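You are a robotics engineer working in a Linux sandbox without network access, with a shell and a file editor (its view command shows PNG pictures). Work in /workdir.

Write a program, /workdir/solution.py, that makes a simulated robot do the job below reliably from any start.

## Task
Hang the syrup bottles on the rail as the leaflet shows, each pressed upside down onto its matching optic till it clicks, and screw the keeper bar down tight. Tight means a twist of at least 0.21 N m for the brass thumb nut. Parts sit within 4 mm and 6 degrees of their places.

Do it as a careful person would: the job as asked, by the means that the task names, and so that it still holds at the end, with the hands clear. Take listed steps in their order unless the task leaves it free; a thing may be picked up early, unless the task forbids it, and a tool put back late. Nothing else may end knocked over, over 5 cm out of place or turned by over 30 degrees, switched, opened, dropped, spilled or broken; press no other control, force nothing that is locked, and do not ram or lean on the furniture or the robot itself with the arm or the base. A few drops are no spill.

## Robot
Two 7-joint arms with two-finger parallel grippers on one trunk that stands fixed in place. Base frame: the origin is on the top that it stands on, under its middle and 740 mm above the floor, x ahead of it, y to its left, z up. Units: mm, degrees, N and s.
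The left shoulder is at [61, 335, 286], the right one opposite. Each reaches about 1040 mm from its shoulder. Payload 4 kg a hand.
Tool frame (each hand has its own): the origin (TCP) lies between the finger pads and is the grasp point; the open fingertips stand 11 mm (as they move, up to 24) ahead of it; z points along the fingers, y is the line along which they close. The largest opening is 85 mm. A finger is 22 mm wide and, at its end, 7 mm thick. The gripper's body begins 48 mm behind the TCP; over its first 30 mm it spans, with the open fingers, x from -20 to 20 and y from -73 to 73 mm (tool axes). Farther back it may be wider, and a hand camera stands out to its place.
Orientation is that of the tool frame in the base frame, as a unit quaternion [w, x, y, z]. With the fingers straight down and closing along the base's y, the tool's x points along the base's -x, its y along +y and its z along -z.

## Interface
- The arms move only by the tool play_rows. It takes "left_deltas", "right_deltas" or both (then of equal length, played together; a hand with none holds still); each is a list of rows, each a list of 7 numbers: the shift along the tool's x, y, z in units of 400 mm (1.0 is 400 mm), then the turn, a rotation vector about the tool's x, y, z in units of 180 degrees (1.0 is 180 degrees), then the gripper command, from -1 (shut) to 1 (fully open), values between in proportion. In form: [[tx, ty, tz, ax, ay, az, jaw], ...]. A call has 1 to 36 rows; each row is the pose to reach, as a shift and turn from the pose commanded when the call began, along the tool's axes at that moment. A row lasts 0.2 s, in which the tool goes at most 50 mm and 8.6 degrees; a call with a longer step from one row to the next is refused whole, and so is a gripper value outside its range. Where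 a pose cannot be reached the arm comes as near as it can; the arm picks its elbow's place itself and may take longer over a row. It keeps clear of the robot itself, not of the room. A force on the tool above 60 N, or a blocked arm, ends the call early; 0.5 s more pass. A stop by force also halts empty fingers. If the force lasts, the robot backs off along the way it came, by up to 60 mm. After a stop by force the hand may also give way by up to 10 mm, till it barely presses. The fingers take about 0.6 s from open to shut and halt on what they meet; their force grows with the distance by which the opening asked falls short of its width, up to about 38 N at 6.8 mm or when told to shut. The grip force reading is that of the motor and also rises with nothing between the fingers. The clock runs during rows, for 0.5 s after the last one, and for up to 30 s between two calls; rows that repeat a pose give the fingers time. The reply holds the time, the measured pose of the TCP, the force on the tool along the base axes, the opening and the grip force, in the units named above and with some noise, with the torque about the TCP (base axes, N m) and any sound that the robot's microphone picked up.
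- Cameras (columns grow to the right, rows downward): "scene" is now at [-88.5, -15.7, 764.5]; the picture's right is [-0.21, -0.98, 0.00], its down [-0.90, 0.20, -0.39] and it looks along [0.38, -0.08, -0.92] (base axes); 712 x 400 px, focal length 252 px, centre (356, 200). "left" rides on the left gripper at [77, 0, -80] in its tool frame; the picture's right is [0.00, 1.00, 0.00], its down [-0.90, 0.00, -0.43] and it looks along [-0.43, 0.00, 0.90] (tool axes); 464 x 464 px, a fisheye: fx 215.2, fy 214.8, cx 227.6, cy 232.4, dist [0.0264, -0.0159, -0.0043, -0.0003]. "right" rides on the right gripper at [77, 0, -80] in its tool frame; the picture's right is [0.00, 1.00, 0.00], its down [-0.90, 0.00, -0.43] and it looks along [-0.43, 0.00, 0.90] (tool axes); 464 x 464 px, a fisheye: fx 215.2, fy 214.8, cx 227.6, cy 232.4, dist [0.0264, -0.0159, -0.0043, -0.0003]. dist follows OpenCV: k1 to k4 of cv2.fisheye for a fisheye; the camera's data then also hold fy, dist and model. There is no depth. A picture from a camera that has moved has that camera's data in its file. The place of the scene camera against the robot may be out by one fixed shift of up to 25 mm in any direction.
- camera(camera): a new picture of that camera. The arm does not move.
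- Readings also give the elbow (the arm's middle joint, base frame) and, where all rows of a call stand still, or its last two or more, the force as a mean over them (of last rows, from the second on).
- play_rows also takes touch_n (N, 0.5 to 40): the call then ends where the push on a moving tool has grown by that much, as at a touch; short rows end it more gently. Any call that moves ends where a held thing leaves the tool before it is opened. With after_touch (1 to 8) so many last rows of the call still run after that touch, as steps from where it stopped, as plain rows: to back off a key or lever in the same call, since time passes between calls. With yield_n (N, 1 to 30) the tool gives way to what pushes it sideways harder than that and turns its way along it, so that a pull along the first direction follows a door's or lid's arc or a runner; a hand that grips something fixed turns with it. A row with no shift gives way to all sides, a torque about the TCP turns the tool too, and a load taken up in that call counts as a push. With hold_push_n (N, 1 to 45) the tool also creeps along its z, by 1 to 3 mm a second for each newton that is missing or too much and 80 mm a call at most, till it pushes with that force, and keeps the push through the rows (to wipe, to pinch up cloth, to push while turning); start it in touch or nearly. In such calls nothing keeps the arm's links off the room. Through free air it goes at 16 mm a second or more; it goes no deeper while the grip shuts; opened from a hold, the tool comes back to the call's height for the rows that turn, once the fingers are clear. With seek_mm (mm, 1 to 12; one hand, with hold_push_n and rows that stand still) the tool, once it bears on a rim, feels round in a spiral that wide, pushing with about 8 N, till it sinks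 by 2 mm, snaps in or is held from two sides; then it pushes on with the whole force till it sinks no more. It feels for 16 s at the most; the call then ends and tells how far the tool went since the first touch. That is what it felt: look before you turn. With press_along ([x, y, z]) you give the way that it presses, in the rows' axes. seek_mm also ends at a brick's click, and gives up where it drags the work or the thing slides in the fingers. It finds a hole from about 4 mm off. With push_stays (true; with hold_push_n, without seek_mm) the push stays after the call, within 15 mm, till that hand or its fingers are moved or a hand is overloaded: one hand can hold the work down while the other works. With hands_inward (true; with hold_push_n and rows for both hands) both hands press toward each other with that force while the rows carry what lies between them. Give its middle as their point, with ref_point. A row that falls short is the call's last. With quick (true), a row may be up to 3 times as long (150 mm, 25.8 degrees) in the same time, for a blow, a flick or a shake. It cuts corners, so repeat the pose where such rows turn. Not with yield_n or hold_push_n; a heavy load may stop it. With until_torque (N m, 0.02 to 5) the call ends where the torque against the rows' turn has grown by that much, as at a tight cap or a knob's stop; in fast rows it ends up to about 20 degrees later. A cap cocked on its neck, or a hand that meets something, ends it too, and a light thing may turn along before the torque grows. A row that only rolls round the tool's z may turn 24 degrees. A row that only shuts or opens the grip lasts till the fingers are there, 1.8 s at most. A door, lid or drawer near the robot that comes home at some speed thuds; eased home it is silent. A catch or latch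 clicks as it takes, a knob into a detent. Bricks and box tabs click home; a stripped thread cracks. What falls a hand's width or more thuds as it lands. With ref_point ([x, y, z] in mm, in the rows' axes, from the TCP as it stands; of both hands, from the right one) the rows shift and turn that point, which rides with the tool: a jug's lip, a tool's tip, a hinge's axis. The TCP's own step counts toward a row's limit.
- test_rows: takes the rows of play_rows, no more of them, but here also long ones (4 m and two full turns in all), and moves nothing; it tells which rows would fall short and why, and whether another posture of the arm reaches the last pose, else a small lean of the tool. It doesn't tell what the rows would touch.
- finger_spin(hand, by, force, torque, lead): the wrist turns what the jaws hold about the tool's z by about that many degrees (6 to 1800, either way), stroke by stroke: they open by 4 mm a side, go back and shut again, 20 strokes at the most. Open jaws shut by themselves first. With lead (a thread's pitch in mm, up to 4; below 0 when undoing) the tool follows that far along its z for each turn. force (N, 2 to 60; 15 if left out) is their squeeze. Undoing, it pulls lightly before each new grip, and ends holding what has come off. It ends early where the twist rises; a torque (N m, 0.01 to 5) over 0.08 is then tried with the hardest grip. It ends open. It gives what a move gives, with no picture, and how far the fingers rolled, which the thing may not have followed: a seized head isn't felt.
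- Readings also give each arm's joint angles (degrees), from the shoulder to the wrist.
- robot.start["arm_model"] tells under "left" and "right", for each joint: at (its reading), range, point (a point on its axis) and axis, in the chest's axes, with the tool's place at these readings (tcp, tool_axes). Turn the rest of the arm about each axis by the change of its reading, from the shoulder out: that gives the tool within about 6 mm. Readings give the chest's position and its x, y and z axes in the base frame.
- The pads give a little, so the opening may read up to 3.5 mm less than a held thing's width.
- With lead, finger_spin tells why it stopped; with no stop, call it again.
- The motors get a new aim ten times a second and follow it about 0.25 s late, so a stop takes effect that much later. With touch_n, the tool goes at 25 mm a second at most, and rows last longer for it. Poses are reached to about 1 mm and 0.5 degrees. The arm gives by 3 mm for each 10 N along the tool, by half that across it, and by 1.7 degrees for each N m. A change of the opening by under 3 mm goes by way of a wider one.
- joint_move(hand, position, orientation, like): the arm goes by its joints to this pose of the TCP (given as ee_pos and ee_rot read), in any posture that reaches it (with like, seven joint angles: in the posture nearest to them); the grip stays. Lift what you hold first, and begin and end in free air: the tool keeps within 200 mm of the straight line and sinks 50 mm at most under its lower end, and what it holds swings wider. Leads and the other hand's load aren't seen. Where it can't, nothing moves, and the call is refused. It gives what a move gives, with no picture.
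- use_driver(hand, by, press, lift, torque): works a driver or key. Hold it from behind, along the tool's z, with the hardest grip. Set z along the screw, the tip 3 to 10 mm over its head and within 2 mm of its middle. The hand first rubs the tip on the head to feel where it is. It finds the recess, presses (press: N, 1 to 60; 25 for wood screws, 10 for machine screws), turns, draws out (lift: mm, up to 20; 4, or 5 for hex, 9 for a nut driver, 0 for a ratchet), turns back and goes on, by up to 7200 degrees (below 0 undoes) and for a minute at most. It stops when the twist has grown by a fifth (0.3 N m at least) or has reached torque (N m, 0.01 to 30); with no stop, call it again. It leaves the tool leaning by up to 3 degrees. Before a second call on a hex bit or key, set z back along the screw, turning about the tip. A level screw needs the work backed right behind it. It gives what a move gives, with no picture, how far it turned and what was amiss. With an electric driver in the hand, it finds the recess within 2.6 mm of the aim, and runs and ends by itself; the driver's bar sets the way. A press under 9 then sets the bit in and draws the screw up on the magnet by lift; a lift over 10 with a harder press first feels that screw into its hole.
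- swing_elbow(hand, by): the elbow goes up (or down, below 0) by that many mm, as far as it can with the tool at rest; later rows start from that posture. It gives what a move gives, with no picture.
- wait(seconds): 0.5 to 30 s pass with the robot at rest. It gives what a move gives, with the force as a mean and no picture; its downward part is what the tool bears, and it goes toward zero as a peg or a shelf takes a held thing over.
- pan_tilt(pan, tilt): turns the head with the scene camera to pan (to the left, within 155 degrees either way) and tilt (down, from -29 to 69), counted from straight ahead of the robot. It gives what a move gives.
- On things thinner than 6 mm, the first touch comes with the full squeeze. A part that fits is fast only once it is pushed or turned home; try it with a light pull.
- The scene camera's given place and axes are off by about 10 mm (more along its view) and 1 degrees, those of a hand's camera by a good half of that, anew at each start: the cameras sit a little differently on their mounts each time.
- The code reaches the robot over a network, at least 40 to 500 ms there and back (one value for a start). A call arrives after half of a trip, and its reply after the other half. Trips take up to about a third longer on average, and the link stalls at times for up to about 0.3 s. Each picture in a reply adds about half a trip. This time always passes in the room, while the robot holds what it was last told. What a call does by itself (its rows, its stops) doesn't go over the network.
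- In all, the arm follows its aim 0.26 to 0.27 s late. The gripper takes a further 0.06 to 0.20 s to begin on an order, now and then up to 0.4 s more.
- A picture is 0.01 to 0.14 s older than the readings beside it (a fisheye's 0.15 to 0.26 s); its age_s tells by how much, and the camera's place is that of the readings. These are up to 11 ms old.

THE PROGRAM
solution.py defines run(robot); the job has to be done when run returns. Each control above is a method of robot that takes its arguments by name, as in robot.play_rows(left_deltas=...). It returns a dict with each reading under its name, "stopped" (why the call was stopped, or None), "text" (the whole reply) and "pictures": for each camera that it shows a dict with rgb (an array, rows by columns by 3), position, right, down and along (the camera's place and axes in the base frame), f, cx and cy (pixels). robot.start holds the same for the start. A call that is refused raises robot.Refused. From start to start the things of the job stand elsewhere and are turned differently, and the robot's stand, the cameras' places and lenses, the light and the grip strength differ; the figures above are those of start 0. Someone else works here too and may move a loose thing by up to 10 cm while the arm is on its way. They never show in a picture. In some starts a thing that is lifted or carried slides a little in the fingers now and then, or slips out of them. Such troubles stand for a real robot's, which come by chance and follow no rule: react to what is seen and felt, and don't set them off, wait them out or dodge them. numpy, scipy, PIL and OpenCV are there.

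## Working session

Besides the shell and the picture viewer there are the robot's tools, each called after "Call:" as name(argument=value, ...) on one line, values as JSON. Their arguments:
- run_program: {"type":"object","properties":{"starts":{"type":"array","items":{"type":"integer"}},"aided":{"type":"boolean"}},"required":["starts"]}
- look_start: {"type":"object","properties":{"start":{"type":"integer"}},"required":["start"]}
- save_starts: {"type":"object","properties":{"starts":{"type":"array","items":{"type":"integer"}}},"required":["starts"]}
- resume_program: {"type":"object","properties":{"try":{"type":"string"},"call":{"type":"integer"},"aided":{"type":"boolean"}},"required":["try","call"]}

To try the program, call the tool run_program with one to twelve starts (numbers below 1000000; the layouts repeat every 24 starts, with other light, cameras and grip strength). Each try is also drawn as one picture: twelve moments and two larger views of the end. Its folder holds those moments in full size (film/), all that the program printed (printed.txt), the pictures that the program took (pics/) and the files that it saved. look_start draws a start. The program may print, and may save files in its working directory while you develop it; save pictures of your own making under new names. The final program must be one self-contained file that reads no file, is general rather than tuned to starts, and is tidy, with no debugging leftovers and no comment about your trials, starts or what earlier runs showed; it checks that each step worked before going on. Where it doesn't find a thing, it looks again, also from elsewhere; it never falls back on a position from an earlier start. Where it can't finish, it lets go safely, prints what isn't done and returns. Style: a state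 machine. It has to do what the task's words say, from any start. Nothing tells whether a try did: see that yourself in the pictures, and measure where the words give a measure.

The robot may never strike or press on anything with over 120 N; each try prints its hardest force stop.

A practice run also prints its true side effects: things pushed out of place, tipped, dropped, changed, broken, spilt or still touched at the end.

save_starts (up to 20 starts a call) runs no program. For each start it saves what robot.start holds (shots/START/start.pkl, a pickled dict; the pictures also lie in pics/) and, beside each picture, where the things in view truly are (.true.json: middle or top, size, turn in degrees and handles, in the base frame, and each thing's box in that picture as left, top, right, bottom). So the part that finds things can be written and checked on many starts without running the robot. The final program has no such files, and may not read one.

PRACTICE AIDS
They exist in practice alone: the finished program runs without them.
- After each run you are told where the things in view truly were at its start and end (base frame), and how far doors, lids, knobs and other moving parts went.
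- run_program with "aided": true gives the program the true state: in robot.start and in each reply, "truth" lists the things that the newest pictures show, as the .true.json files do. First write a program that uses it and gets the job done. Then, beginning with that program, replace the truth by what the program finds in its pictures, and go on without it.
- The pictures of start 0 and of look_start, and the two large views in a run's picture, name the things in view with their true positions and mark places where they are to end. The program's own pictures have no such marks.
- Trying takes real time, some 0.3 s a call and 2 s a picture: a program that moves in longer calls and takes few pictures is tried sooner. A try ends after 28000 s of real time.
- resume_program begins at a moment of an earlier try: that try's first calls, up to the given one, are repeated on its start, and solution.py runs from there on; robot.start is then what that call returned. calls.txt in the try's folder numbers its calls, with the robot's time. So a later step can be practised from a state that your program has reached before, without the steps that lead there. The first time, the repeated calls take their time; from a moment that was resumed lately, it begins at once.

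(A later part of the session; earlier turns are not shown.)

```bash
cd /workdir && cat src/a0_head.py src/a_math.py src/b_shape.py src/c_view.py src/d_parts.py
```

```text
import functools
import itertools

import cv2
import numpy as np
from scipy import ndimage
from scipy.spatial.transform import Rotation

EX, EY, EZ = np.eye(3)
HANDS = ("left", "right")


def norm(v):
    return np.sqrt(np.einsum("...i,...i", v, v))


def unit(v):
    v = np.asarray(v, float)
    return v / (norm(v)[..., None] + 1e-12)


def wrap(angle, period=360.0):
    return (angle + period / 2) % period - period / 2


def turn(axis, degrees):
    """Rotation matrices about one unit axis, for one angle or an array of them."""
    k = np.array([[0, -axis[2], axis[1]], [axis[2], 0, -axis[0]], [-axis[1], axis[0], 0]])
    a = np.radians(np.asarray(degrees, float))[..., None, None]
    return np.eye(3) + np.sin(a) * k + (1 - np.cos(a)) * (k @ k)


def pose(position=(0, 0, 0), rotation=np.eye(3)):
    position, rotation = np.asarray(position, float), np.asarray(rotation, float)
    out = np.zeros(np.broadcast_shapes(position.shape[:-1], rotation.shape[:-2]) + (4, 4))
    out[..., :3, :3], out[..., :3, 3], out[..., 3, 3] = rotation, position, 1
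    return out


def upright(x, y, z=0.0, yaw=0.0):
    return pose((x, y, z), turn(EZ, yaw))


def inverse(t):
    return np.linalg.inv(t)


def apply(t, points):
    return np.asarray(points, float) @ np.swapaxes(t[..., :3, :3], -1, -2) + (
        t[..., None, :3, 3] if t.ndim > 2 else t[:3, 3])


def shifted(t, by):
    out = np.array(t)
    out[..., :3, 3] += by
    return out


def twist(v):
    """The pose that shifts by v[:3] (mm) and turns by the rotation vector v[3:] (degrees)."""
    return pose(v[:3], Rotation.from_rotvec(v[3:], degrees=True).as_matrix())


def untwist(t):
    return np.r_[t[:3, 3], Rotation.from_matrix(t[:3, :3]).as_rotvec(degrees=True)]


def between(a, b, share):
    """The pose that lies this share of the straight way from a to b."""
    return a @ twist(untwist(inverse(a) @ b) * share)


def yaw_of(t):
    return float(np.degrees(np.arctan2(t[1, 0], t[0, 0])))


def angle_between(a, b):
    return np.degrees(np.arccos(np.clip(np.sum(unit(a) * unit(b), axis=-1), -1, 1)))
class Shape:
    """Boxes and turned solids, with the edges and the patches of colour that a camera can see on them."""

    def __init__(self, spacing=2.0):
        self.spacing = spacing
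        self.boxes, self.cones, self.outlines = [], [], []
        self.points, self.tangents = np.zeros((0, 3)), np.zeros((0, 3))
        self.patches, self.tones = [], []

    def _count(self, length):
        return max(2, int(length / self.spacing))

    def _add(self, points, tangents):
        self.points = np.vstack([self.points, points])
        self.tangents = np.vstack([self.tangents, np.broadcast_to(tangents, points.shape)])

    def line(self, a, b):
        a, b = np.array(a, float), np.array(b, float)
        n = self._count(norm(b - a))
        self._add(a + (b - a) * ((np.arange(n) + 1) / (n + 1))[:, None], unit(b - a))

    def loop(self, *corners):
        for a, b in zip(corners, corners[1:] + corners[:1]):
            self.line(a, b)

    def ring(self, radius, z, at=(0, 0), arc=(-180, 180)):
        n = max(8, self._count(radius * np.radians(arc[1] - arc[0])))
        a = np.radians(arc[0] + (arc[1] - arc[0]) * (np.arange(n) + 0.5) / n)
        c, s = np.cos(a), np.sin(a)
        self._add(np.column_stack([at[0] + radius * c, at[1] + radius * s, np.full(n, z)]),
                  np.column_stack([-s, c, 0 * c]))

    def box(self, x, y, z, edges="xyz"):
        lo, hi = np.array([sorted(x), sorted(y), sorted(z)], float).T
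        self.boxes.append((lo, hi))
        for axis in ("xyz".index(e) for e in edges):
            for corner in itertools.product(*[(lo[i],) if i == axis else (lo[i], hi[i]) for i in range(3)]):
                self.line(corner, corner + np.eye(3)[axis] * (hi - lo))

    def lathe(self, profile, at=(0, 0), outline=True):
        """A solid turned about an upright axis; profile lists (radius, height) upward."""
        for (r0, z0), (r1, z1) in zip(profile, profile[1:]):
            self.cones.append((*at, r0, z0, r1, z1))
            if outline:
                n = self._count(np.hypot(r1 - r0, z1 - z0))
                for s in (np.arange(n) + 1) / (n + 1):
                    self.outlines.append((*at, r0 + (r1 - r0) * s, z0 + (z1 - z0) * s, (r1 - r0) / (z1 - z0)))

    def paint(self, tone, xs, ys, zs):
        for point in itertools.product(xs, ys, zs):
            self.patches.append(point)
            self.tones.append(tone)

    def paint_round(self, tone, radius, zs, angles=range(0, 360, 30)):
        for a in np.radians(angles):
            self.paint(tone, [radius * np.cos(a)], [radius * np.sin(a)], zs)

    def edges(self, eye):
        """Edge points and their tangents, with the outlines as seen from eye (own frame)."""
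        if not self.outlines:
            return self.points, self.tangents
        x, y, r, z, slope = np.tile(np.array(self.outlines), (2, 1)).T
        cosine = (r + slope * (eye[2] - z)) / (np.hypot(eye[0] - x, eye[1] - y) + 1e-9)
        side = np.repeat([1, -1], len(self.outlines))
        a = np.arctan2(eye[1] - y, eye[0] - x) + side * np.arccos(np.clip(cosine, -1, 1))
        c, s, shown = np.cos(a), np.sin(a), np.abs(cosine) < 0.9
        return (np.vstack([self.points, np.column_stack([x + r * c, y + r * s, z])[shown]]),
                np.vstack([self.tangents, unit(np.column_stack([slope * c, slope * s, 1 + 0 * c]))[shown]]))

    def hides(self, points, eye, grow=-0.3):
        """Whether the solids, grown by so much, stand between each point and the eye."""
        ray = (eye - points)[:, None]
        ray = np.where(np.abs(ray) < 1e-6, 1e-6, ray)
        start = points[:, None]
        hidden = np.zeros(len(points), bool)
        if self.boxes:
            lo, hi = np.array(self.boxes).transpose(1, 0, 2)
            a, b = (lo - grow - start) / ray, (hi + grow - start) / ray
            hidden |= (np.maximum(np.minimum(a, b).max(2), 0) < np.minimum(np.maximum(a, b).min(2), 1)).any(1)
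        if self.cones:
            x, y, r0, z0, r1, z1 = np.array(self.cones).T
            a, b = (z0 - grow - start[..., 2]) / ray[..., 2], (z1 + grow - start[..., 2]) / ray[..., 2]
            near, far = np.maximum(np.minimum(a, b), 0), np.minimum(np.maximum(a, b), 1)
            slope = (r1 - r0) / (z1 - z0)
            px, py, pr = start[..., 0] - x, start[..., 1] - y, r0 + grow + slope * (start[..., 2] - z0)
            dx, dy, dr = ray[..., 0], ray[..., 1], slope * ray[..., 2]
            qa, qb, qc = dx ** 2 + dy ** 2 - dr ** 2, px * dx + py * dy - pr * dr, px ** 2 + py ** 2 - pr ** 2
            best = np.clip(-qb / np.where(np.abs(qa) < 1e-9, 1e-9, qa), near, far)
            least = np.min([qa * t * t + 2 * qb * t + qc for t in (near, far, best)], axis=0)
            hidden |= ((least < 0) & (near < far)).any(1)
        return hidden

    def distance(self, points):
        """Distance of each point from the solids; below zero inside them."""
        gaps = []
        if self.boxes:
            lo, hi = np.array(self.boxes).transpose(1, 0, 2)
            d = np.maximum(lo - points[:, None], points[:, None] - hi)
            gaps.append(norm(np.maximum(d, 0)) + np.minimum(d.max(2), 0))
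        if self.cones:
            x, y, r0, z0, r1, z1 = np.array(self.cones).T
            z = points[:, 2:]
            radius = r0 + (r1 - r0) * np.clip((z - z0) / (z1 - z0), 0, 1)
            out, up = np.hypot(points[:, :1] - x, points[:, 1:2] - y) - radius, np.maximum(z0 - z, z - z1)
            gaps.append(np.hypot(np.maximum(out, 0), np.maximum(up, 0)) + np.minimum(np.maximum(out, up), 0))
        return np.hstack(gaps).min(1)

    def corners(self):
        """Points whose hull holds the shape."""
        out = [c for lo, hi in self.boxes for c in itertools.product(*zip(lo, hi))]
        for x, y, r0, z0, r1, z1 in self.cones:
            out += [(x + r * np.cos(a), y + r * np.sin(a), z) for r, z in ((r0, z0), (r1, z1))
                    for a in np.arange(8) * np.pi / 4]
        return np.array(out)

    def middle(self):
        return (self.corners.min(0) + self.corners.max(0)) / 2

    def radius(self):
        return norm(self.corners - self.middle).max() + 2
MOUNT = pose((77.0, 0.0, -80.0), np.array([[0, -0.9024, -0.4308], [1, 0, 0], [0, -0.4308, 0.9024]]))
COLOURS = ("green", "yellow", "red")


class Thing:
    """A shape at a pose: in the base frame, or in the tool frame of the hand that holds it."""

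    def __init__(self, kind, shape, at, colour=None, hand=None):
        self.kind, self.shape, self.at, self.colour, self.hand = kind, shape, at, colour, hand

    def __str__(self):
        return f"{self.colour} {self.kind}" if self.colour else self.kind

    def moved(self, at):
        return Thing(self.kind, self.shape, at, self.colour, self.hand)

    @property
    def middle(self):
        return apply(self.at, self.shape.middle)

    @property
    def pivot(self):
        """The frame in which its pose is corrected."""
        return np.eye(4) if self.hand else pose(self.middle)


class Camera:
    """What is learnt of a hand's camera: how it sits off its given place, and the table's hue in it."""

    def __init__(self, hand):
        self.hand, self.mount, self.table_hue = hand, np.eye(4), -0.28


def sample(image, pixels, how=cv2.INTER_LINEAR):
    flat = np.asarray(pixels, np.float32).reshape(-1, 2)
    rows = np.zeros((len(flat) // 1024 + 1, 1024, 2), np.float32)
    rows.reshape(-1, 2)[:len(flat)] = flat
    out = cv2.remap(image, rows, None, how)
    return out.reshape(-1, *image.shape[2:])[:len(flat)].reshape(*pixels.shape[:-1], *image.shape[2:])


def ramp(value, zero, one):
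    return np.clip((value - zero) / (one - zero), 0, 1)


class View:
    """One picture of a hand's camera."""

    def __init__(self, picture, camera, screens):
        self.camera, self.hand, self.screens = camera, camera.hand, screens
        axes = np.column_stack([picture[k] for k in ("right", "down", "along")])
        self.given = pose(picture["position"], Rotation.from_matrix(axes).as_matrix())
        self.tool = self.given @ inverse(MOUNT)
        self.focal = np.array([picture["f"], picture["fy"]], float)
        self.centre = np.array([picture["cx"], picture["cy"]], float)
        self.dist = np.array(picture["dist"], float)
        self.rgb = np.asarray(picture["rgb"], np.float32)
        self._slopes = {}

    @property
    def eye(self):
        return self.given @ self.camera.mount

    def lens(self, p):
        r = np.hypot(p[..., 0], p[..., 1]) + 1e-9
        t = np.minimum(np.arctan2(r, p[..., 2]), 1.4)
        s, k = t * t, self.dist
        bent = t * (1 + s * (k[0] + s * (k[1] + s * (k[2] + s * k[3]))))
        return self.centre + self.focal * p[..., :2] * (bent / r)[..., None]

    def project(self, points):
        return self.lens(apply(inverse(self.eye), points))

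    def scale(self, point):
        """Pixels to the millimetre at this point."""
        return self.focal[0] / norm(point - self.eye[:3, 3])

    def inside(self, pixels, border=8):
        size = np.array(self.rgb.shape[1::-1])
        return (norm(pixels - self.centre) < 240 - border) & ((pixels > border) & (pixels < size - border)).all(-1)

    def place_of(self, thing):
        return self.tool @ thing.at if thing.hand else thing.at

    def blockers(self, thing, others, slack=5.0):
        """The things that may stand between the camera and this thing, were it to move by slack."""
        things = [thing] + [t for t in [*others, *self.screens] if t is not thing and t.hand in (None, self.hand)]
        toward = np.array([apply(self.place_of(t), t.shape.middle) for t in things]) - self.eye[:3, 3]
        radii, depth = np.array([t.shape.radius + slack * (t is thing) for t in things]), norm(toward)
        cones = np.where(depth > radii, np.degrees(np.arcsin(np.minimum(radii / depth, 1))), 180)
        near = (depth - radii < depth[0] + radii[0]) & (angle_between(toward, toward[0]) < cones + cones[0])
        return [t for t, close in zip(things[1:], near[1:]) if close]

    def in_sight(self, points, blockers, own=None):
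        """Which of these points (base frame) the picture shows."""
        eye, seen = self.eye[:3, 3], self.inside(self.project(points))
        for thing in [own] * (own is not None) + blockers:
            if seen.any():
                back = inverse(self.place_of(thing))
                seen[seen] = ~thing.shape.hides(apply(back, points[seen]), apply(back, eye), -0.3 if thing is own else 0.8)
        return seen

    def clear(self):
        """One at the pixels that show the room, zero at the rim and on the gripper."""
        offset = (np.stack(np.meshgrid(*[np.arange(2, n, 4) for n in self.rgb.shape[1::-1]]), -1) - self.centre) / self.focal
        rays = np.dstack([unit(offset) * np.sin(norm(offset))[..., None], np.cos(norm(offset))])
        seen = self.in_sight(apply(self.eye, 300 * rays.reshape(-1, 3)), self.screens).reshape(rays.shape[:2])
        return cv2.resize(cv2.erode(np.float32(seen), None), self.rgb.shape[1::-1])

    def edges(self, thing, blockers, most=400):
        """The thing's edge points in sight (base frame), their pixels and the edges' normals there."""
        at = self.place_of(thing)
        points, tangents = thing.shape.edges(apply(inverse(at), self.eye[:3, 3]))
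        every = len(points) // (2 * most) + 1
        points, tangents = apply(at, points[::every]), tangents[::every] @ at[:3, :3].T
        pixels = self.project(points)
        step = self.project(points + 0.2 * tangents) - pixels
        seen = self.in_sight(points, blockers, thing) & (norm(step) > 0.05 * self.scale(points))
        return points[seen], pixels[seen], unit(step[seen][:, ::-1] * [1, -1])

    def slopes(self, pixels, normals, blur=0.7):
        """How fast the colour changes across and along edges with these normals at these pixels."""
        if blur not in self._slopes:
            soft = cv2.GaussianBlur(128 * (self.rgb / 128) ** 1.5 / 1.5, (0, 0), blur)
            level = (cv2.GaussianBlur(self.rgb.mean(2), (0, 0), 6)[..., None] + 10) / 128
            self._slopes[blur] = [cv2.Scharr(soft, -1, *d) / 32 / level for d in ((1, 0), (0, 1))]
        gx, gy = (sample(g, pixels, cv2.INTER_CUBIC if blur < 1 else cv2.INTER_LINEAR) for g in self._slopes[blur])
        nx, ny = np.float32(normals[..., :1]), np.float32(normals[..., 1:])
        return norm(gx * nx + gy * ny), norm(gy * nx - gx * ny)

    def match(self, pixels, normals, reach):
        """For each edge point, the distance along its normal to the picture's edge, and a weight."""
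        steps = np.arange(-reach - 1, reach + 1.01, 0.5)
        at = pixels[:, None] + steps[:, None] * normals[:, None]
        along = normals[:, None, ::-1] * [1, -1]
        c = sum(self.slopes(at + s * along, normals[:, None])[0] for s in (-0.8, 0.8)) / 2
        mid = c[:, 1:-1]
        peak = (mid >= c[:, :-2]) & (mid > c[:, 2:])
        merit = peak * mid / (mid + 8) * np.exp(-0.5 * (steps[1:-1] / (0.7 * reach)) ** 2)
        i, k = np.arange(len(c)), merit.argmax(1) + 1
        low, top, high = c[i, k - 1], c[i, k], c[i, k + 1]
        offset = steps[k] + 0.25 * (low - high) / np.minimum(low - 2 * top + high, -1e-6)
        weight = (merit.max(1) > 0) * np.clip((top - 1.5) / 6, 0, 1)
        return np.where(weight > 0, offset, 0), weight

    def hues(self):
        """The logarithms of red and of blue over green."""
        red, green, blue = cv2.GaussianBlur(self.rgb + 8, (0, 0), 0.7).transpose(2, 0, 1)
        return np.log(red / green), np.log(blue / green)

    def tones(self):
        """For each named tone, how far each pixel has it."""
        r, b = self.hues
        level = cv2.GaussianBlur(self.rgb.mean(2) + 4, (0, 0), 0.6)
        light = level / (cv2.medianBlur(np.uint8(self.rgb.mean(2)), 61) + 4.0)
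        tones = {"green": ramp(r, -0.06, -0.25) * ramp(b, 0.02, -0.1),
                 "yellow": ramp(b, -0.33, -0.55) * ramp(r, -0.2, -0.05) * ramp(r, 0.6, 0.45),
                 "red": ramp(r, 0.25, 0.45) * ramp(b / np.maximum(r, 0.1), -0.9, -0.5),
                 "blue": ramp(b, 0.08, 0.2) * ramp(r, -0.15, -0.35),
                 "dark": ramp(light, 0.8, 0.55)}
        tones["vivid"] = np.max([tones[colour] for colour in COLOURS], axis=0)
        tones["plain"] = 1 - np.maximum(tones["vivid"], tones["blue"])
        tones["grey"] = tones["plain"] * ramp(b - r - self.camera.table_hue, 0.05, 0.15)
        tones["white"] = np.maximum(tones["grey"] * ramp(light, 0.9, 1.08), tones["plain"] * ramp(light, 1.02, 1.1))
        tones["dull"] = 1 - tones["white"]
        tones["brass"] = np.maximum(tones["yellow"], ramp(light, 1.0, 1.08))
        shiny = np.float32(np.maximum(tones["white"], tones["brass"]))
        rings = [cv2.circle(np.zeros((2 * n + 1,) * 2, np.uint8), (n, n), n, 1) for n in (3, 4, 5, 7, 9, 12, 16)]
        tones["bore"] = np.max([ramp(level / cv2.erode(level, ring), 0.95, 0.8)
                                * ramp(cv2.filter2D(shiny, -1, ring / ring.sum()), 0.2, 0.6) for ring in rings], axis=0)
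        return {name: np.float32(tone) for name, tone in tones.items()}

    def support(self, thing, blockers, moves, blur):
        """Evidence for the thing after each move: sums and counts, of its edges and of its patches."""
        at = self.place_of(thing)
        moves = (moves @ self.tool[:3, :3].T if thing.hand else moves)[:, None]
        weight = min(self.scale(apply(at, thing.shape.middle)), 1.0) ** 2
        sums, counts = np.zeros((2, len(moves))), np.zeros((2, 1))
        points, _, normals = self.edges(thing, blockers, most=400 if len(moves) == 1 else 120)
        across, along = self.slopes(self.project(points + moves), normals, blur)
        edge = np.maximum(across - along, 0)
        sums[0], counts[0] = (edge / (edge + 4 / blur)).sum(1), len(points)
        if len(thing.shape.patches):
            points, tones = apply(at, thing.shape.patches), np.array(thing.shape.tones)
            seen = self.in_sight(points, blockers, thing)
            for tone in set(tones[seen]):
                pixels = self.project(points[seen & (tones == tone)] + moves)
                sums[1] += sample(self.tones[thing.colour if tone == "own" else tone], pixels).sum(1)
            counts[1] = seen.sum()
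        return weight * sums, weight * counts
# Every part's frame has x toward the stand's front, y along the rail and z up, as the part stands on the table.
PITCH = 88.0
RAIL_X, RAIL_TOP = -29.0, 80.4
POST_X, POST_Y, POST_TOP, STUD_TOP = 21.0, 155.0, 205.0, 275.0
SLOT_X, SLOT_TOP, POCKET_X, BRACKET_TOP = -7.3, 34.3, 8.2, 42.0
TONGUE_X, TONGUE_END, HOOK_UNDERSIDE, COLLAR_TOP, CORK_TOP = -34.4, 43.8, 67.6, 80.4, 103.0
BOTTLE_HEIGHT, SLEEVE_HEIGHT, BAR_THICKNESS, NUT_HEIGHT = 150.0, 45.0, 8.0, 18.0
LABEL_ARC = 82.0
TABLE_BACK, TABLE_FRONT, TABLE_SIDE = -390.0, 295.0, 650.0


def rectangle(shape, x, y, z):
    """A flat rectangle's edges; one of x, y and z is a number, the other two are ranges."""
    spans = [np.atleast_1d(v) for v in (x, y, z)]
    a, b, c, d = (tuple(p) for p in itertools.product(*spans))
    shape.loop(a, b, d, c)


def make_stand():
    s = Shape(4.0)
    s.box((-58.3, 58.3), (-184.7, 184.7), (0, 8.3), edges="")
    rectangle(s, (-58.3, 58.3), (-184.7, 184.7), 8.3)
    s.box((RAIL_X - 4.4, RAIL_X + 4.4), (-140, 140), (40.7, RAIL_TOP))
    for at in ((POST_X, POST_Y), (POST_X, -POST_Y)):
        s.lathe([(10, 8), (10, POST_TOP)], at)
        s.spacing = 2.0
        s.lathe([(4, POST_TOP), (4, STUD_TOP)], at)
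        s.ring(10, POST_TOP, at)
        s.ring(4, STUD_TOP, at)
        s.spacing = 4.0
    s.spacing = 2.0
    for y in (-PITCH, 0, PITCH):
        rectangle(s, (39, 55.2), (y - 30.6, y + 30.6), 8.3)
        rectangle(s, RAIL_X + 4.4, (y - 17, y + 17), (45.3, 75.2))
        s.paint("vivid", [42, 52], [y - 27, y + 27], [8.3])
        s.paint("vivid", [RAIL_X + 4.4], [y - 10, y + 10], [52, 68])
        s.paint("plain", [28, 47], [y - 44, y + 44], [8.3])
        for side in (-20.7, 20.7):
            s.lathe([(4, RAIL_TOP), (1.7, 88.5)], (RAIL_X, y + side))
    return s


def make_bracket():
    s, width = Shape(2.0), (-16.8, 16.8)
    back, front, slot = -18.7, 17.6, (SLOT_X - 5.45, SLOT_X + 5.45)
    for x, low in (((back, slot[0]), 0), ((slot[1], front), 0), ((back, front), SLOT_TOP)):
        s.box(x, width, (low, BRACKET_TOP), edges="")
    side = [(back, 0), (back, BRACKET_TOP), (front, BRACKET_TOP), (front, 0),
            (slot[1], 0), (slot[1], SLOT_TOP), (slot[0], SLOT_TOP), (slot[0], 0)]
    for y in width:
        s.loop(*[(x, y, z) for x, z in side])
    for x, z in side:
        s.line((x, width[0], z), (x, width[1], z))
    rectangle(s, (POCKET_X - 4.5, POCKET_X + 4.5), (-10.5, 10.5), BRACKET_TOP)
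    s.paint("dark", [POCKET_X - 1, POCKET_X + 1], [-6, 0, 6], [BRACKET_TOP])
    s.paint("grey", [-13, -5], [-11, 0, 11], [BRACKET_TOP])
    s.paint("grey", [back, front], [-9, 9], [12, 30])
    s.paint("grey", [7], width, [12, 30])
    return s


def make_optic():
    s, width = Shape(2.0), (-9.9, 9.9)
    s.lathe([(22, 0), (22, 12)], outline=False)
    s.lathe([(9.2, 22.8), (20.7, 33.5), (20.7, 47)])
    s.lathe([(19.5, 47), (19.5, 66.3)], outline=False)
    s.lathe([(20.7, 66.3), (20.7, COLLAR_TOP)])
    s.lathe([(8.5, COLLAR_TOP), (8.5, 99), (7.3, CORK_TOP)])
    for radius, z in ((20.7, 47), (20.7, 66.3), (20.7, COLLAR_TOP), (8.5, COLLAR_TOP), (7.3, CORK_TOP)):
        s.ring(radius, z)
    back, inner, top = TONGUE_X - 3.9, TONGUE_X + 3.9, 76.7
    s.box((back, -15), width, (HOOK_UNDERSIDE, top), edges="")
    s.box((back, inner), width, (TONGUE_END, top), edges="")
    side = [(-18, top), (back, top), (back, TONGUE_END), (inner, TONGUE_END), (inner, HOOK_UNDERSIDE),
            (-18, HOOK_UNDERSIDE)]
    for y in width:
        for (x0, z0), (x1, z1) in zip(side, side[1:]):
            s.line((x0, y, z0), (x1, y, z1))
    for x, z in side[1:4]:
        s.line((x, width[0], z), (x, width[1], z))
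    s.paint_round("own", 16, [COLLAR_TOP], range(0, 360, 45))
    s.paint_round("own", 20.7, [40, 73], range(0, 360, 45))
    s.paint("own", [-35, -30, -25], [-6, 6], [top])
    s.paint("own", [back], [-5, 5], [52, 68])
    s.paint("own", [TONGUE_X], width, [52, 68])
    return s


def make_bottle():
    s = Shape(3.0)
    s.lathe([(24.4, 2), (24.4, 96), (21.8, 107), (14.5, 121)])
    s.ring(24, 1.5)
    s.spacing = 2.0
    s.lathe([(13.1, 121), (13.1, BOTTLE_HEIGHT)])
    for radius, z in ((13.1, 122.5), (13.1, BOTTLE_HEIGHT), (10, BOTTLE_HEIGHT)):
        s.ring(radius, z)
    for z in (21.3, 80.5):
        s.ring(24.4, z, arc=(-LABEL_ARC, LABEL_ARC))
    for a in np.radians([-LABEL_ARC, LABEL_ARC]):
        s.line(*[(24.4 * np.cos(a), 24.4 * np.sin(a), z) for z in (21.3, 80.5)])
    s.paint_round("own", 24.4, [10, 88])
    s.paint_round("own", 19.2, [112])
    s.paint_round("dark", 13.1, [130, 142], range(0, 360, 45))
    return s


def make_tube(radius, bore, height, tone):
    s = Shape(1.5)
    s.lathe([(radius, 0), (radius, height)])
    for r, z in ((radius, 0), (radius, height), (bore, height)):
        s.ring(r, z)
    s.paint_round(tone, (radius + bore) / 2, [height], range(0, 360, 45))
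    s.paint("bore", [-0.7, 0.7], [-0.7, 0.7], [height])
    return s


def make_bar():
    s = Shape(4.0)
    s.box((-15, 15), (-172, 172), (0, BAR_THICKNESS))
    s.spacing = 1.5
    for y in (-POST_Y, POST_Y):
        s.ring(5, BAR_THICKNESS, (0, y))
    s.paint("blue", [-9, 9], [-167, *range(-135, 136, 30), 167], [BAR_THICKNESS])
    return s


def make_rest():
    s = Shape(3.0)
    for y in (-110, 110):
        s.box((-30, 30), (y - 6, y + 6), (0, 12))
        s.paint("white", [-24, -12, 0, 12, 24], [y], [12])
        s.paint("dull", [-39, -35, 35, 39], [y], [12])
    s.box((-8, 8), (-104, 104), (0, 3), edges="")
    return s


def make_leaflet():
    """The board's own plane: x out of its face, y along its foot, z up its slope."""
    s = Shape(6.0)
    s.box((-30, 0), (-210, 210), (0, 300), edges="")
    rectangle(s, 0, (-210, 210), (0, 300))
    rectangle(s, 0, (8.6, 193.2), (15, 74))
    rectangle(s, 0, (30, 170), (26.2, 41.5))
    s.paint("grey", [0], [-190, -30, 120, 190], [8, 120, 170])
    s.paint("vivid", [0], [56, 101, 146], [20, 48])
    return s


def make_solid(*boxes, lathes=()):
    s = Shape()
    for box in boxes:
        s.box(*box, edges="")
    for profile, at in lathes:
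        s.lathe(profile, at, outline=False)
    return s


SHAPES = {"stand": make_stand(), "bracket": make_bracket(), "optic": make_optic(), "bottle": make_bottle(),
          "sleeve": make_tube(10.7, 4.8, SLEEVE_HEIGHT, "white"), "nut": make_tube(15.2, 4.0, NUT_HEIGHT, "brass"),
          "bar": make_bar(), "rest": make_rest(), "leaflet": make_leaflet()}

# Balls (x, y, z, radius) that hold a carried part.
LOAD_BALLS = {
    "bracket": [(x, y, z, 13) for x in (-8, 8) for y in (-7, 7) for z in (10, 32)],
    "optic": [(0, 0, 16, 24), (0, 0, 42, 23), (0, 0, 68, 24), (0, 0, 94, 11), (-31, 0, 68, 13), (-34, 0, 52, 12)],
    "bottle": [(0, 0, z, 27) for z in (18, 45, 72, 98)] + [(0, 0, 137, 16)],
    "sleeve": [(0, 0, z, 13) for z in (9, 23, 36)],
    "nut": [(0, 0, 9, 17)],
    "bar": [(0, y, 4, 17) for y in range(-160, 161, 20)],
}
```

```bash
cd /workdir && cat src/e_arm.py src/f_plan.py src/g_grasp.py src/h_fit.py
```

```text
FULL_OPENING = 85.0


def fingertip(opening):
    """How far the fingertips stand ahead of the TCP at this opening."""
    return float(np.sqrt(57.15 ** 2 - (opening / 2 - 5.5) ** 2) - 33.0)


def gripper(hand, opening):
    """The finger pads, and the rest of the gripper as far as it stands in its camera's way."""
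    h, t, pads, rest = opening / 2, fingertip(opening), Shape(), Shape()
    for side in (1, -1):
        pads.box((-10.8, 10), (side * h, side * (h + 6.2)), (t - 38, t - 0.8))
        rest.box((-10, 10), (side * (h + 6.9), side * (h + 16)), (t - 50, t - 9), edges="")
        rest.box((-19, 19), (side * (h - 6), side * (h + 30)), (t - 80, t - 39), edges="")
        rest.box((-20, 20), (side * 8, side * (h + 30)), (-90, t - 59), edges="")
    rest.box((-38, 38), (-45, 45), (-160, -68), edges="")
    return [Thing("gripper", shape, np.eye(4), hand=hand) for shape in (pads, rest)]


def tool_balls(opening):
    """Balls (x, y, z, radius) that hold the hand, with a margin that grows away from the fingertips."""
    h, t = opening / 2, fingertip(opening)
    finger = [(x, h + 3.5, t - 4.5, 5) for x in (-7, 0, 7)]
    finger += [(x, h + 7.5, t - z, 9.5) for x in (-3.5, 3.5) for z in (16, 31)]
    finger += [(x, h + 15, t - 53, 16) for x in (-4, 4)]
    finger += [(0, h / 2 + 41, -60, 19), (0, 60, -82, 18), (0, 46, -102, 20), (0, h / 2 + 9, -62, 20)]
    body = [(0, 0, -98, 42), (0, 0, -130, 45), (0, 0, -165, 50), (0, 0, -205, 50), (0, 0, -250, 50),
            (78, 0, -90, 21), (87, 0, -112, 22), (52, 0, -112, 17), (-40, 0, -92, 27), (-40, 0, -122, 27),
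            (52, 22, -180, 34), (52, -22, -180, 34)]
    return np.array(finger + [(x, -y, z, r) for x, y, z, r in finger] + body, float)


class Arm:
    """One arm's joints: where they put the tool and the links, and which readings reach a pose."""

    UPPER, FORE, HAND = 420.8, 314.4, 309.5
    LINK_RADII = np.array([58] * 2 + [56] * 5 + [58] * 2 + [54] * 3 + [50] * 3, float)

    def __init__(self, hand, start):
        model, chest = start["arm_model"][hand], np.array(start["chest position"])
        self.at, self.limits = np.array(model["at"]), np.array(model["range"], float)
        self.points, self.axes = np.array(model["point"]) + chest, unit(model["axis"])
        self.tcp = np.array(model["tcp"]) + chest
        self.tool_axes = Rotation.from_matrix(np.array(model["tool_axes"]).T).as_matrix()
        self.side = 1 if hand == "left" else -1
        self.signs = np.array([-self.side, 1, self.side, 1, self.side, 1, self.side])
        self.shoulder = np.array([*self.points[0, :2], self.points[1, 2]])

    def forward(self, q):
        """Tool poses, and each joint's point and axis, for rows of joint angles."""
        q = np.atleast_2d(q)
        r, t = np.broadcast_to(np.eye(3), (len(q), 3, 3)), np.zeros((len(q), 3))
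        points, axes = np.empty((2, len(q), 7, 3))
        for i in range(7):
            points[:, i], axes[:, i] = r @ self.points[i] + t, r @ self.axes[i]
            r = r @ turn(self.axes[i], q[:, i] - self.at[i])
            t = points[:, i] - r @ self.points[i]
        return pose(r @ self.tcp + t, r @ self.tool_axes), points, axes

    def links(self, q):
        """Tool poses and the centres of the link balls: shoulder, upper arm, elbow, forearm, wrist."""
        tool, p, a = self.forward(q)
        shoulder, elbow, wrist = p[:, 1], p[:, 3], p[:, 5]
        centres = [shoulder + 14 * a[:, 1], shoulder - 14 * a[:, 1]]
        centres += [shoulder + (elbow - shoulder) * s / 6 for s in range(1, 6)]
        centres += [elbow + 14 * a[:, 3], elbow - 14 * a[:, 3]]
        centres += [elbow + (wrist - elbow) * s / 5 for s in range(1, 5)]
        centres += [wrist + 14 * a[:, 5], wrist - 14 * a[:, 5]]
        return tool, np.stack(centres, 1)

    def balls(self, q, opening):
        """Balls (x, y, z, radius) that hold the whole arm in one posture."""
        (tool,), (links,) = self.links(q)
        own = tool_balls(opening)
        return np.vstack([np.column_stack([links, self.LINK_RADII]), np.column_stack([apply(tool, own[:, :3]), own[:, 3]])])

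    def follow(self, goal, q, rounds=8):
        """The postures nearest to q that reach the goal poses, and which of them did."""
        q = np.array(np.atleast_2d(q), float)
        for left in range(rounds, -1, -1):
            tool, points, axes = self.forward(q)
            spin = Rotation.from_matrix(goal[..., :3, :3] @ tool[:, :3, :3].transpose(0, 2, 1)).as_rotvec()
            miss = np.hstack([(goal[..., :3, 3] - tool[:, :3, 3]) / 300, spin])
            worst = np.abs(miss).max(1)
            if not left or worst.max() < 3e-4:
                return q, worst < 2e-3
            j = np.concatenate([np.cross(axes, tool[:, None, :3, 3] - points) / 300, axes], 2)
            step = (j @ np.linalg.solve(j.transpose(0, 2, 1) @ j + 3e-4 * np.eye(6), miss[..., None]))[..., 0]
            q += np.degrees(step * np.minimum(1, 0.4 / (np.abs(step).max(1, keepdims=True) + 1e-9)))

    def room(self, q):
        """Degrees to the nearest joint limit."""
        return np.minimum(q - self.limits[:, 0], self.limits[:, 1] - q).min(-1)

    def postures(self, goals, swings=np.arange(-100, 101, 20)):
        """Postures for each goal pose over the elbow's swing, with the index of the goal that each one reaches."""
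        index = np.repeat(np.arange(len(goals)), len(swings))
        swing = np.radians(np.tile(swings, len(goals)))[:, None]
        wrist = (goals[:, :3, 3] - self.HAND * goals[:, :3, 2] - self.shoulder)[index]
        span, along = norm(wrist)[:, None], unit(wrist)
        cosine = np.clip((self.UPPER ** 2 + span ** 2 - self.FORE ** 2) / (2 * self.UPPER * span), -1, 0.999)
        up = unit(EZ - along * along[:, 2:])
        upper = cosine * along + np.sqrt(1 - cosine ** 2) * (np.cos(swing) * up + np.sin(swing) * np.cross(along, up))

        def aim(v):
            return np.degrees([np.arctan2(v[:, 1], v[:, 0]), np.arccos(np.clip(v[:, 2], -1, 1))])

        a1, a2 = aim(upper)
        frame = turn(EZ, a1) @ turn(EY, a2)
        a3, a4 = aim(np.einsum("nji,nj->ni", frame, unit(wrist - self.UPPER * upper)))
        rest = (frame @ turn(EZ, a3) @ turn(EY, a4)).transpose(0, 2, 1) @ goals[index, :3, :3]
        a = np.column_stack([a1, a2, a3, a4, *aim(rest[:, :, 2]), np.degrees(np.arctan2(-rest[:, 2, 1], rest[:, 2, 0]))])
        a = np.vstack([a, a * [1, -1, 1, 1, 1, 1, 1] + [180, 0, 180, 0, 0, 0, 0]])
        a = np.vstack([a, a * [1, 1, 1, 1, 1, -1, 1] + [0, 0, 0, 0, 180, 0, 180]])
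        q, index = wrap(a * self.signs), np.tile(index, 4)
        keep = (self.room(q) > 0) & (np.tile(span[:, 0], 4) < self.UPPER + self.FORE)
        q, index = q[keep], index[keep]
        if not len(q):
            return q, index
        q, reached = self.follow(goals[index], q, rounds=5)
        return q[reached], index[reached]
def robot_body():
    """The robot's own fixed parts: the mast between the arms, and the arms' columns."""
    foot = make_solid(((-135, 64), (-33, 33), (0, 128)), ((-215, -45), (-90, 90), (690, 840)),
                      lathes=[([(53, 0), (53, 58)], (-8, 0))])
    pole = make_solid(((-38, 38), (-23, 23), (0, 660)))
    column = make_solid(lathes=[([(48, 0), (48, 205)], (0, 0))])
    return [Thing("robot", foot, np.eye(4)), Thing("robot", pole, pose((0, 0, 100), turn(EY, -14.5))),
            Thing("robot", column, upright(61, 335)), Thing("robot", column, upright(61, -335))]


class Space:
    """The free space for one arm, with its fingers and its load as they are or will be."""

    def __init__(self, arm, obstacles, other_balls, wall, opening, load=None):
        self.arm, self.obstacles, self.other, self.wall = arm, obstacles, other_balls, wall
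        self.hand_balls = tool_balls(opening)
        if load is not None:
            kind, in_hand = load
            balls = np.array(LOAD_BALLS[kind], float)
            self.hand_balls = np.vstack([self.hand_balls, np.column_stack([apply(in_hand, balls[:, :3]), balls[:, 3]])])

    def _gaps(self, centres, radii, cap):
        flat, r = centres.reshape(-1, 3), np.tile(radii, len(centres))
        gap = np.minimum(flat[:, 2], flat[:, 0] - self.wall) - r
        for thing in self.obstacles:
            hull = apply(thing.at, thing.shape.corners)
            reach = (r + cap)[:, None]
            near = np.flatnonzero(((flat > hull.min(0) - reach) & (flat < hull.max(0) + reach)).all(1))
            if len(near):
                gap[near] = np.minimum(gap[near], thing.shape.distance(apply(inverse(thing.at), flat[near])) - r[near])
        squares = (flat ** 2).sum(1)[:, None] - 2 * flat @ self.other[:, :3].T + (self.other[:, :3] ** 2).sum(1)
        gap = np.minimum(gap, (np.sqrt(np.maximum(squares, 0)) - self.other[:, 3]).min(1) - r)
        return np.minimum(gap.reshape(centres.shape[:2]).min(1), cap)

    def _column_gaps(self, centres, radii):
        offset = centres - self.arm.shoulder
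        offset[..., 2] = np.maximum(offset[..., 2], 0)
        return (norm(offset) - radii - 48).min(1)

    def hand_gap(self, tools, cap=40.0):
        """The least gap of the hand and its load, for each tool pose."""
        centres, radii = apply(tools, self.hand_balls[:, :3]), self.hand_balls[:, 3]
        return np.minimum(self._gaps(centres, radii, cap), self._column_gaps(centres, radii))

    def gap(self, q, cap=40.0):
        """The least gap of the whole arm, for each posture."""
        tools, links = self.arm.links(q)
        radii = self.arm.LINK_RADII
        gap = np.minimum(self.hand_gap(tools, cap), self._gaps(links[:, 2:], radii[2:], cap))
        gap = np.minimum(gap, self._column_gaps(links[:, 10:], radii[10:] - 8))
        own = apply(inverse(tools), links[:, :8])
        apart = norm(own[:, :, None] - self.hand_balls[:, :3]) - self.hand_balls[:, 3] - (radii[:8, None] - 8)
        return np.minimum(gap, apart.min((1, 2)))

    def passable(self, a, b, need):
        """Whether the straight way in joint space keeps the gap; need holds it for both ends and between."""
        n = int(np.sum(np.abs(b - a) * [10, 12, 8, 8, 4, 5, 2]) / 45) + 2
        share = np.linspace(0, 1, n)
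        for part in (share[2::4], share):
            q = a + (b - a) * part[:, None]
            if len(q) and (self.gap(q) < need(q)).any():
                return False
        return True

    def route(self, start, goal, rng, margin=22.0, tries=500):
        """Joint waypoints from start to goal, or None."""
        ends = np.array([start, goal])
        at_ends = np.minimum(self.gap(ends) - 2, margin)

        def need(q):
            away = np.abs(q[:, None] - ends).max(2)
            return np.minimum((at_ends + 0.6 * np.maximum(away - 8, 0)).min(1), margin)

        if self.passable(start, goal, need):
            return [start, goal]
        low = np.maximum(ends.min(0) - 45, self.arm.limits[:, 0] + 6)
        high = np.minimum(ends.max(0) + 45, self.arm.limits[:, 1] - 6)
        trees = [([start], [-1]), ([goal], [-1])]

        def grow(tree, toward, stride):
            nodes, parents = tree
            i = int(norm((np.array(nodes) - toward) * [1, 1, 1, 1, 0.5, 0.6, 0.3]).argmin())
            step = toward - nodes[i]
            new = nodes[i] + step * min(1, stride / (np.abs(step).max() + 1e-9))
            if not self.passable(nodes[i], new, need):
                return None
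            nodes.append(new)
            parents.append(i)
            return new

        def branch(tree):
            nodes, parents = tree
            i = len(nodes) - 1
            while i >= 0:
                yield nodes[i]
                i = parents[i]

        for attempt in range(tries):
            new = grow(trees[attempt % 2], rng.uniform(low, high), rng.uniform(15, 60))
            if new is not None and grow(trees[1 - attempt % 2], new, 360) is not None:
                return self._shorten(list(branch(trees[0]))[::-1] + list(branch(trees[1]))[1:], need)
        return None

    def _shorten(self, path, need):
        for _ in range(2):
            path = [p for a, b in zip(path, path[1:]) for p in (a, (a + b) / 2)] + path[-1:]
            out, i = [path[0]], 0
            while i < len(path) - 1:
                i = next(j for j in range(len(path) - 1, i, -1) if j == i + 1 or self.passable(path[i], path[j], need))
                out.append(path[i])
            path = out[::-1]
        return path


def rate_strokes(space, stations):
    """Rate straight strokes of the tool through the stations, each an array with one pose for each candidate.

    The work is done at the first station, and the stroke is entered at the second. Returns three arrays,
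    over the postures that can do it: the candidate, the merit, and the posture at the entry.
    """
    arm, alive = space.arm, np.arange(len(stations[0]))
    for tools in stations:
        alive = alive[space.hand_gap(tools[alive], cap=1.0) > 0] if len(alive) else alive
    first, index = arm.postures(stations[0][alive]) if len(alive) else (np.zeros((0, 7)), alive)
    index, merit, entry = alive[index], np.full(len(first), 100.0), first
    for number, tools in enumerate(stations):
        if not len(index):
            return index, merit, entry
        q, reached = arm.follow(tools[index], first, rounds=6)
        ease = np.min([arm.room(q) - 3, np.abs(q[:, 5]) - 10, q[:, 3] - 16], axis=0)
        keep = np.flatnonzero(reached & (ease > 0) & (np.abs(q - first).max(1) < 50))
        gap = space.gap(q[keep], cap=12.0) if len(keep) else np.zeros(0)
        keep, gap = keep[gap > 0], gap[gap > 0]
        entry = q if number == 1 else entry
        first, entry, index = first[keep], entry[keep], index[keep]
        merit = np.min([merit[keep], 2 * np.minimum(ease[keep], 15), 18 + gap], axis=0)
    if len(index):
        elbow = arm.forward(first)[1][:, 3, 2]
        merit = merit - np.maximum(0, 560 - elbow) / 15 - np.maximum(0, np.abs(first[:, 2]) - 100) / 10
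    return index, merit, entry
def grip(centre, heading, lean, ahead):
    """A tool pose in a part's frame.

    The camera's side faces heading; lean tips the wrist toward that side (below zero) or away from it;
    the point centre lies so far ahead of the TCP.
    """
    r = turn(EZ, heading) @ turn(EY, -lean) @ np.diag([1.0, -1, -1])
    return pose(np.array(centre, float) - ahead * r[:, 2], r)


class Grasp:
    """One way to hold a part: its width between the fingers, and tool poses that hold it so, each with a cost."""

    def __init__(self, width, spare, grips, seats=True):
        self.width, self.opening, self.seats = width, width + spare, seats
        self.grips, self.costs = (np.array(column, float) for column in zip(*grips))


def sine(degrees):
    return float(np.sin(np.radians(degrees)))


def steps(half, step):
    return range(-half, half + 1, step)


GRASPS = {
    "bracket": [
        Grasp(36.3, 18, [(grip((0, 0, 30), h, lean, 10), abs(lean) / 6) for h in (90, -90) for lean in steps(60, 10)]),
        Grasp(33.6, 18, [(grip((11 * sine(90 - lean), 0, 15 + 10 * abs(sine(lean))), h, sign * lean, fingertip(33.6)),
                          4 + abs(lean) / 6 + sign) for h, sign in ((180, 1), (0, -1)) for lean in steps(70, 10)])],
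    "optic": [
        Grasp(41.4, 18, [(grip((0, 0, 58), h + turned, lean, 5), abs(lean) / 8 + abs(turned) / 6 + extra)
                         for h, extra in ((180, 0), (0, 2)) for turned in steps(45, 15) for lean in steps(60, 15)])],
    "bottle": [
        Grasp(48.8, 24, [(grip((0, 0, z), 180 + turned, lean, 3), (90 - lean) / 5 + abs(turned) / 8 + (z - 66) / 6)
                         for z in (66, 84) for turned in steps(50, 10) for lean in (88, 82, 76)]),
        Grasp(26.2, 22, [(grip((0, 0, 139), h, lean, 10), abs(lean) / 5)
                         for h in range(0, 360, 30) for lean in steps(60, 20)], seats=False)],
    "sleeve": [
        Grasp(21.4, 22, [(grip((0, 0, 32), h, lean, 10), abs(lean) / 5)
                         for h in range(0, 360, 30) for lean in steps(45, 15)])],
    "nut": [
        Grasp(30.4, 20, [(grip((0, 0, 3), h, 0, fingertip(30.4)), 0) for h in range(0, 360, 15)]),
        Grasp(30.4, 20, [(grip((0, 0, 3 + 11 * abs(sine(lean))), h, lean, fingertip(30.4)), abs(lean) / 5)
                         for h in range(0, 360, 30) for lean in (-50, -35, -20, 20, 35, 50)], seats=False)],
    "bar": [
        Grasp(30.0, 22, [(grip((0, y, 1 + 11 * abs(sine(lean))), h, lean, fingertip(30)), abs(y) / 6 + abs(lean) / 2)
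                         for y in (0, -44, 44) for h in (90, -90) for lean in (-15, 0, 15)])],
}
# The turns about its upright axis that leave a part as it was, and how far it sinks onto its seat.
SYMMETRIES = {"sleeve": range(0, 360, 30), "nut": range(0, 360, 15), "bar": (0, 180)}
OVERLAP = {"bracket": SLOT_TOP, "optic": HOOK_UNDERSIDE - TONGUE_END, "bottle": CORK_TOP - COLLAR_TOP,
           "sleeve": STUD_TOP - POST_TOP, "bar": STUD_TOP - POST_TOP - SLEEVE_HEIGHT,
           "nut": STUD_TOP - POST_TOP - SLEEVE_HEIGHT - BAR_THICKNESS}
BACK, LIFT, HOVER = 60.0, 45.0, 22.0


def seat(kind, y):
    """Where a part ends, in the stand's frame."""
    bracket_z = RAIL_TOP - SLOT_TOP
    optic_z = bracket_z + BRACKET_TOP - HOOK_UNDERSIDE
    bar_z = POST_TOP + SLEEVE_HEIGHT
    return {"bracket": upright(RAIL_X - SLOT_X, y, bracket_z),
            "optic": upright(POST_X, y, optic_z),
            "bottle": pose((POST_X, y, optic_z + COLLAR_TOP + BOTTLE_HEIGHT), turn(EX, 180)),
            "sleeve": upright(POST_X, y, POST_TOP),
            "bar": upright(POST_X, 0, bar_z),
            "nut": upright(POST_X, y, bar_z + BAR_THICKNESS)}[kind]
STILL = np.zeros((1, 3))
ON_TABLE = (10, 10, 0.05, 0.02, 0.02, 10)
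IN_FINGERS = (0.4, 0.2, 0.4, 0.2, 0.3, 0.5)
SLID = (1.5, 0.2, 1.5, 0.3, 0.8, 0.8)
IN_PLACE = (2, 2, 0.7, 0.3, 0.3, 0.5)
LOOSELY = (3, 3, 3, 3, 3, 3)


def lattice(*spans):
    """Shifts on a grid; each span is (half width, step)."""
    axes = [np.arange(-int(half / step), int(half / step) + 1) * step for half, step in spans]
    return np.stack(np.meshgrid(*axes, *[[0.0]] * (3 - len(spans))), -1).reshape(-1, 3)


def without(things, *left_out):
    return [thing for thing in things if all(thing is not other for other in left_out)]


def search(thing, views, others, seeds, moves, blur=1.2):
    """The best pose among the seeds and their moves, and how well the views bear it out, from 0 to 1."""
    slack = norm(moves).max() + max(norm(apply(seed, thing.shape.middle) - apply(seeds[0], thing.shape.middle)) for seed in seeds)
    blockers = [view.blockers(thing.moved(seeds[0]), without(others, thing), slack) for view in views]
    merits = []
    for seed in seeds:
        sums, counts = map(sum, zip(*[view.support(thing.moved(seed), near, moves, blur) for view, near in zip(views, blockers)]))
        edges, patches = sums / (counts + [[4], [1]])
        merits.append(0.6 * edges + 0.4 * patches if thing.shape.patches else edges)
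    i, j = np.unravel_index(np.argmax(merits), (len(seeds), len(moves)))
    return shifted(seeds[i], moves[j]), float(merits[i][j])


def merit(thing, views, others):
    return search(thing, views, others, [thing.at], STILL, 0.7)[1]


def nearest_views(point, views, others, count=4):
    """The views that show this point best."""
    marker = Thing("point", SHAPES["nut"], pose(point))
    points = point + lattice((12, 12), (12, 12))
    worth = [(view.in_sight(points, view.blockers(marker, others)).mean() + 0.01) * view.scale(point) for view in views]
    return [views[i] for i in np.argsort(worth)[::-1][:count]]


def edge_terms(view, thing, others, reach):
    """Edge misses in pixels, their weights, and how a twist of the thing or of the camera changes them."""
    points, pixels, normals = view.edges(thing, view.blockers(thing, others))
    if not len(points):
        return np.zeros(0), np.zeros(0), np.zeros((0, 6)), np.zeros((0, 6))
    miss, weight = view.match(pixels, normals, reach)
    p = apply(inverse(view.eye), points)
    slope = np.column_stack([np.sum((view.lens(p + 0.01 * e) - pixels) * normals, 1) / 0.01 for e in np.eye(3)])
    pivot = view.tool if thing.hand else thing.pivot
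    own = slope @ view.eye[:3, :3].T @ pivot[:3, :3]
    return (miss, weight / (1 + (miss / (0.25 * reach)) ** 2),
            np.hstack([own, np.radians(np.cross(apply(inverse(pivot), points), own))]),
            -np.hstack([slope, np.radians(np.cross(p, slope))]))


def fit(free, views, others, reaches=(3, 3, 2, 2, 1.5, 1.5), cameras=()):
    """Draw the things onto the pictures' edges, and the cameras' mounts with them where these are named.

    free maps each thing to how far its pose may be off, along and about the axes of its pivot.
    """
    things = list(free)
    spread = np.concatenate([*free.values(), *[(5, 5, 8, 0.7, 0.7, 0.7)] * len(cameras)])
    gone = np.concatenate([np.zeros(6 * len(things)), *[untwist(camera.mount) for camera in cameras]])
    for reach in reaches:
        h, g = np.diag(spread ** -2.0), -gone / spread ** 2
        for (i, thing), view in itertools.product(enumerate(things), views):
            if thing.hand in (None, view.hand):
                miss, weight, by_thing, by_camera = edge_terms(view, thing, [*without(others, *things), *things], reach)
                j = np.zeros((len(miss), len(spread) // 6, 6))
                j[:, i] = by_thing
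                if view.camera in cameras:
                    j[:, len(things) + cameras.index(view.camera)] = by_camera
                j = j.reshape(len(miss), len(spread))
                h, g = h + j.T @ (j * weight[:, None]), g + j.T @ (weight * miss)
        change = np.linalg.solve(h, g)
        gone += change
        for item, step in zip([*things, *cameras], change.reshape(-1, 6)):
            if isinstance(item, Camera):
                item.mount = item.mount @ twist(step)
            else:
                item.at = item.pivot @ twist(step) @ inverse(item.pivot) @ item.at
```

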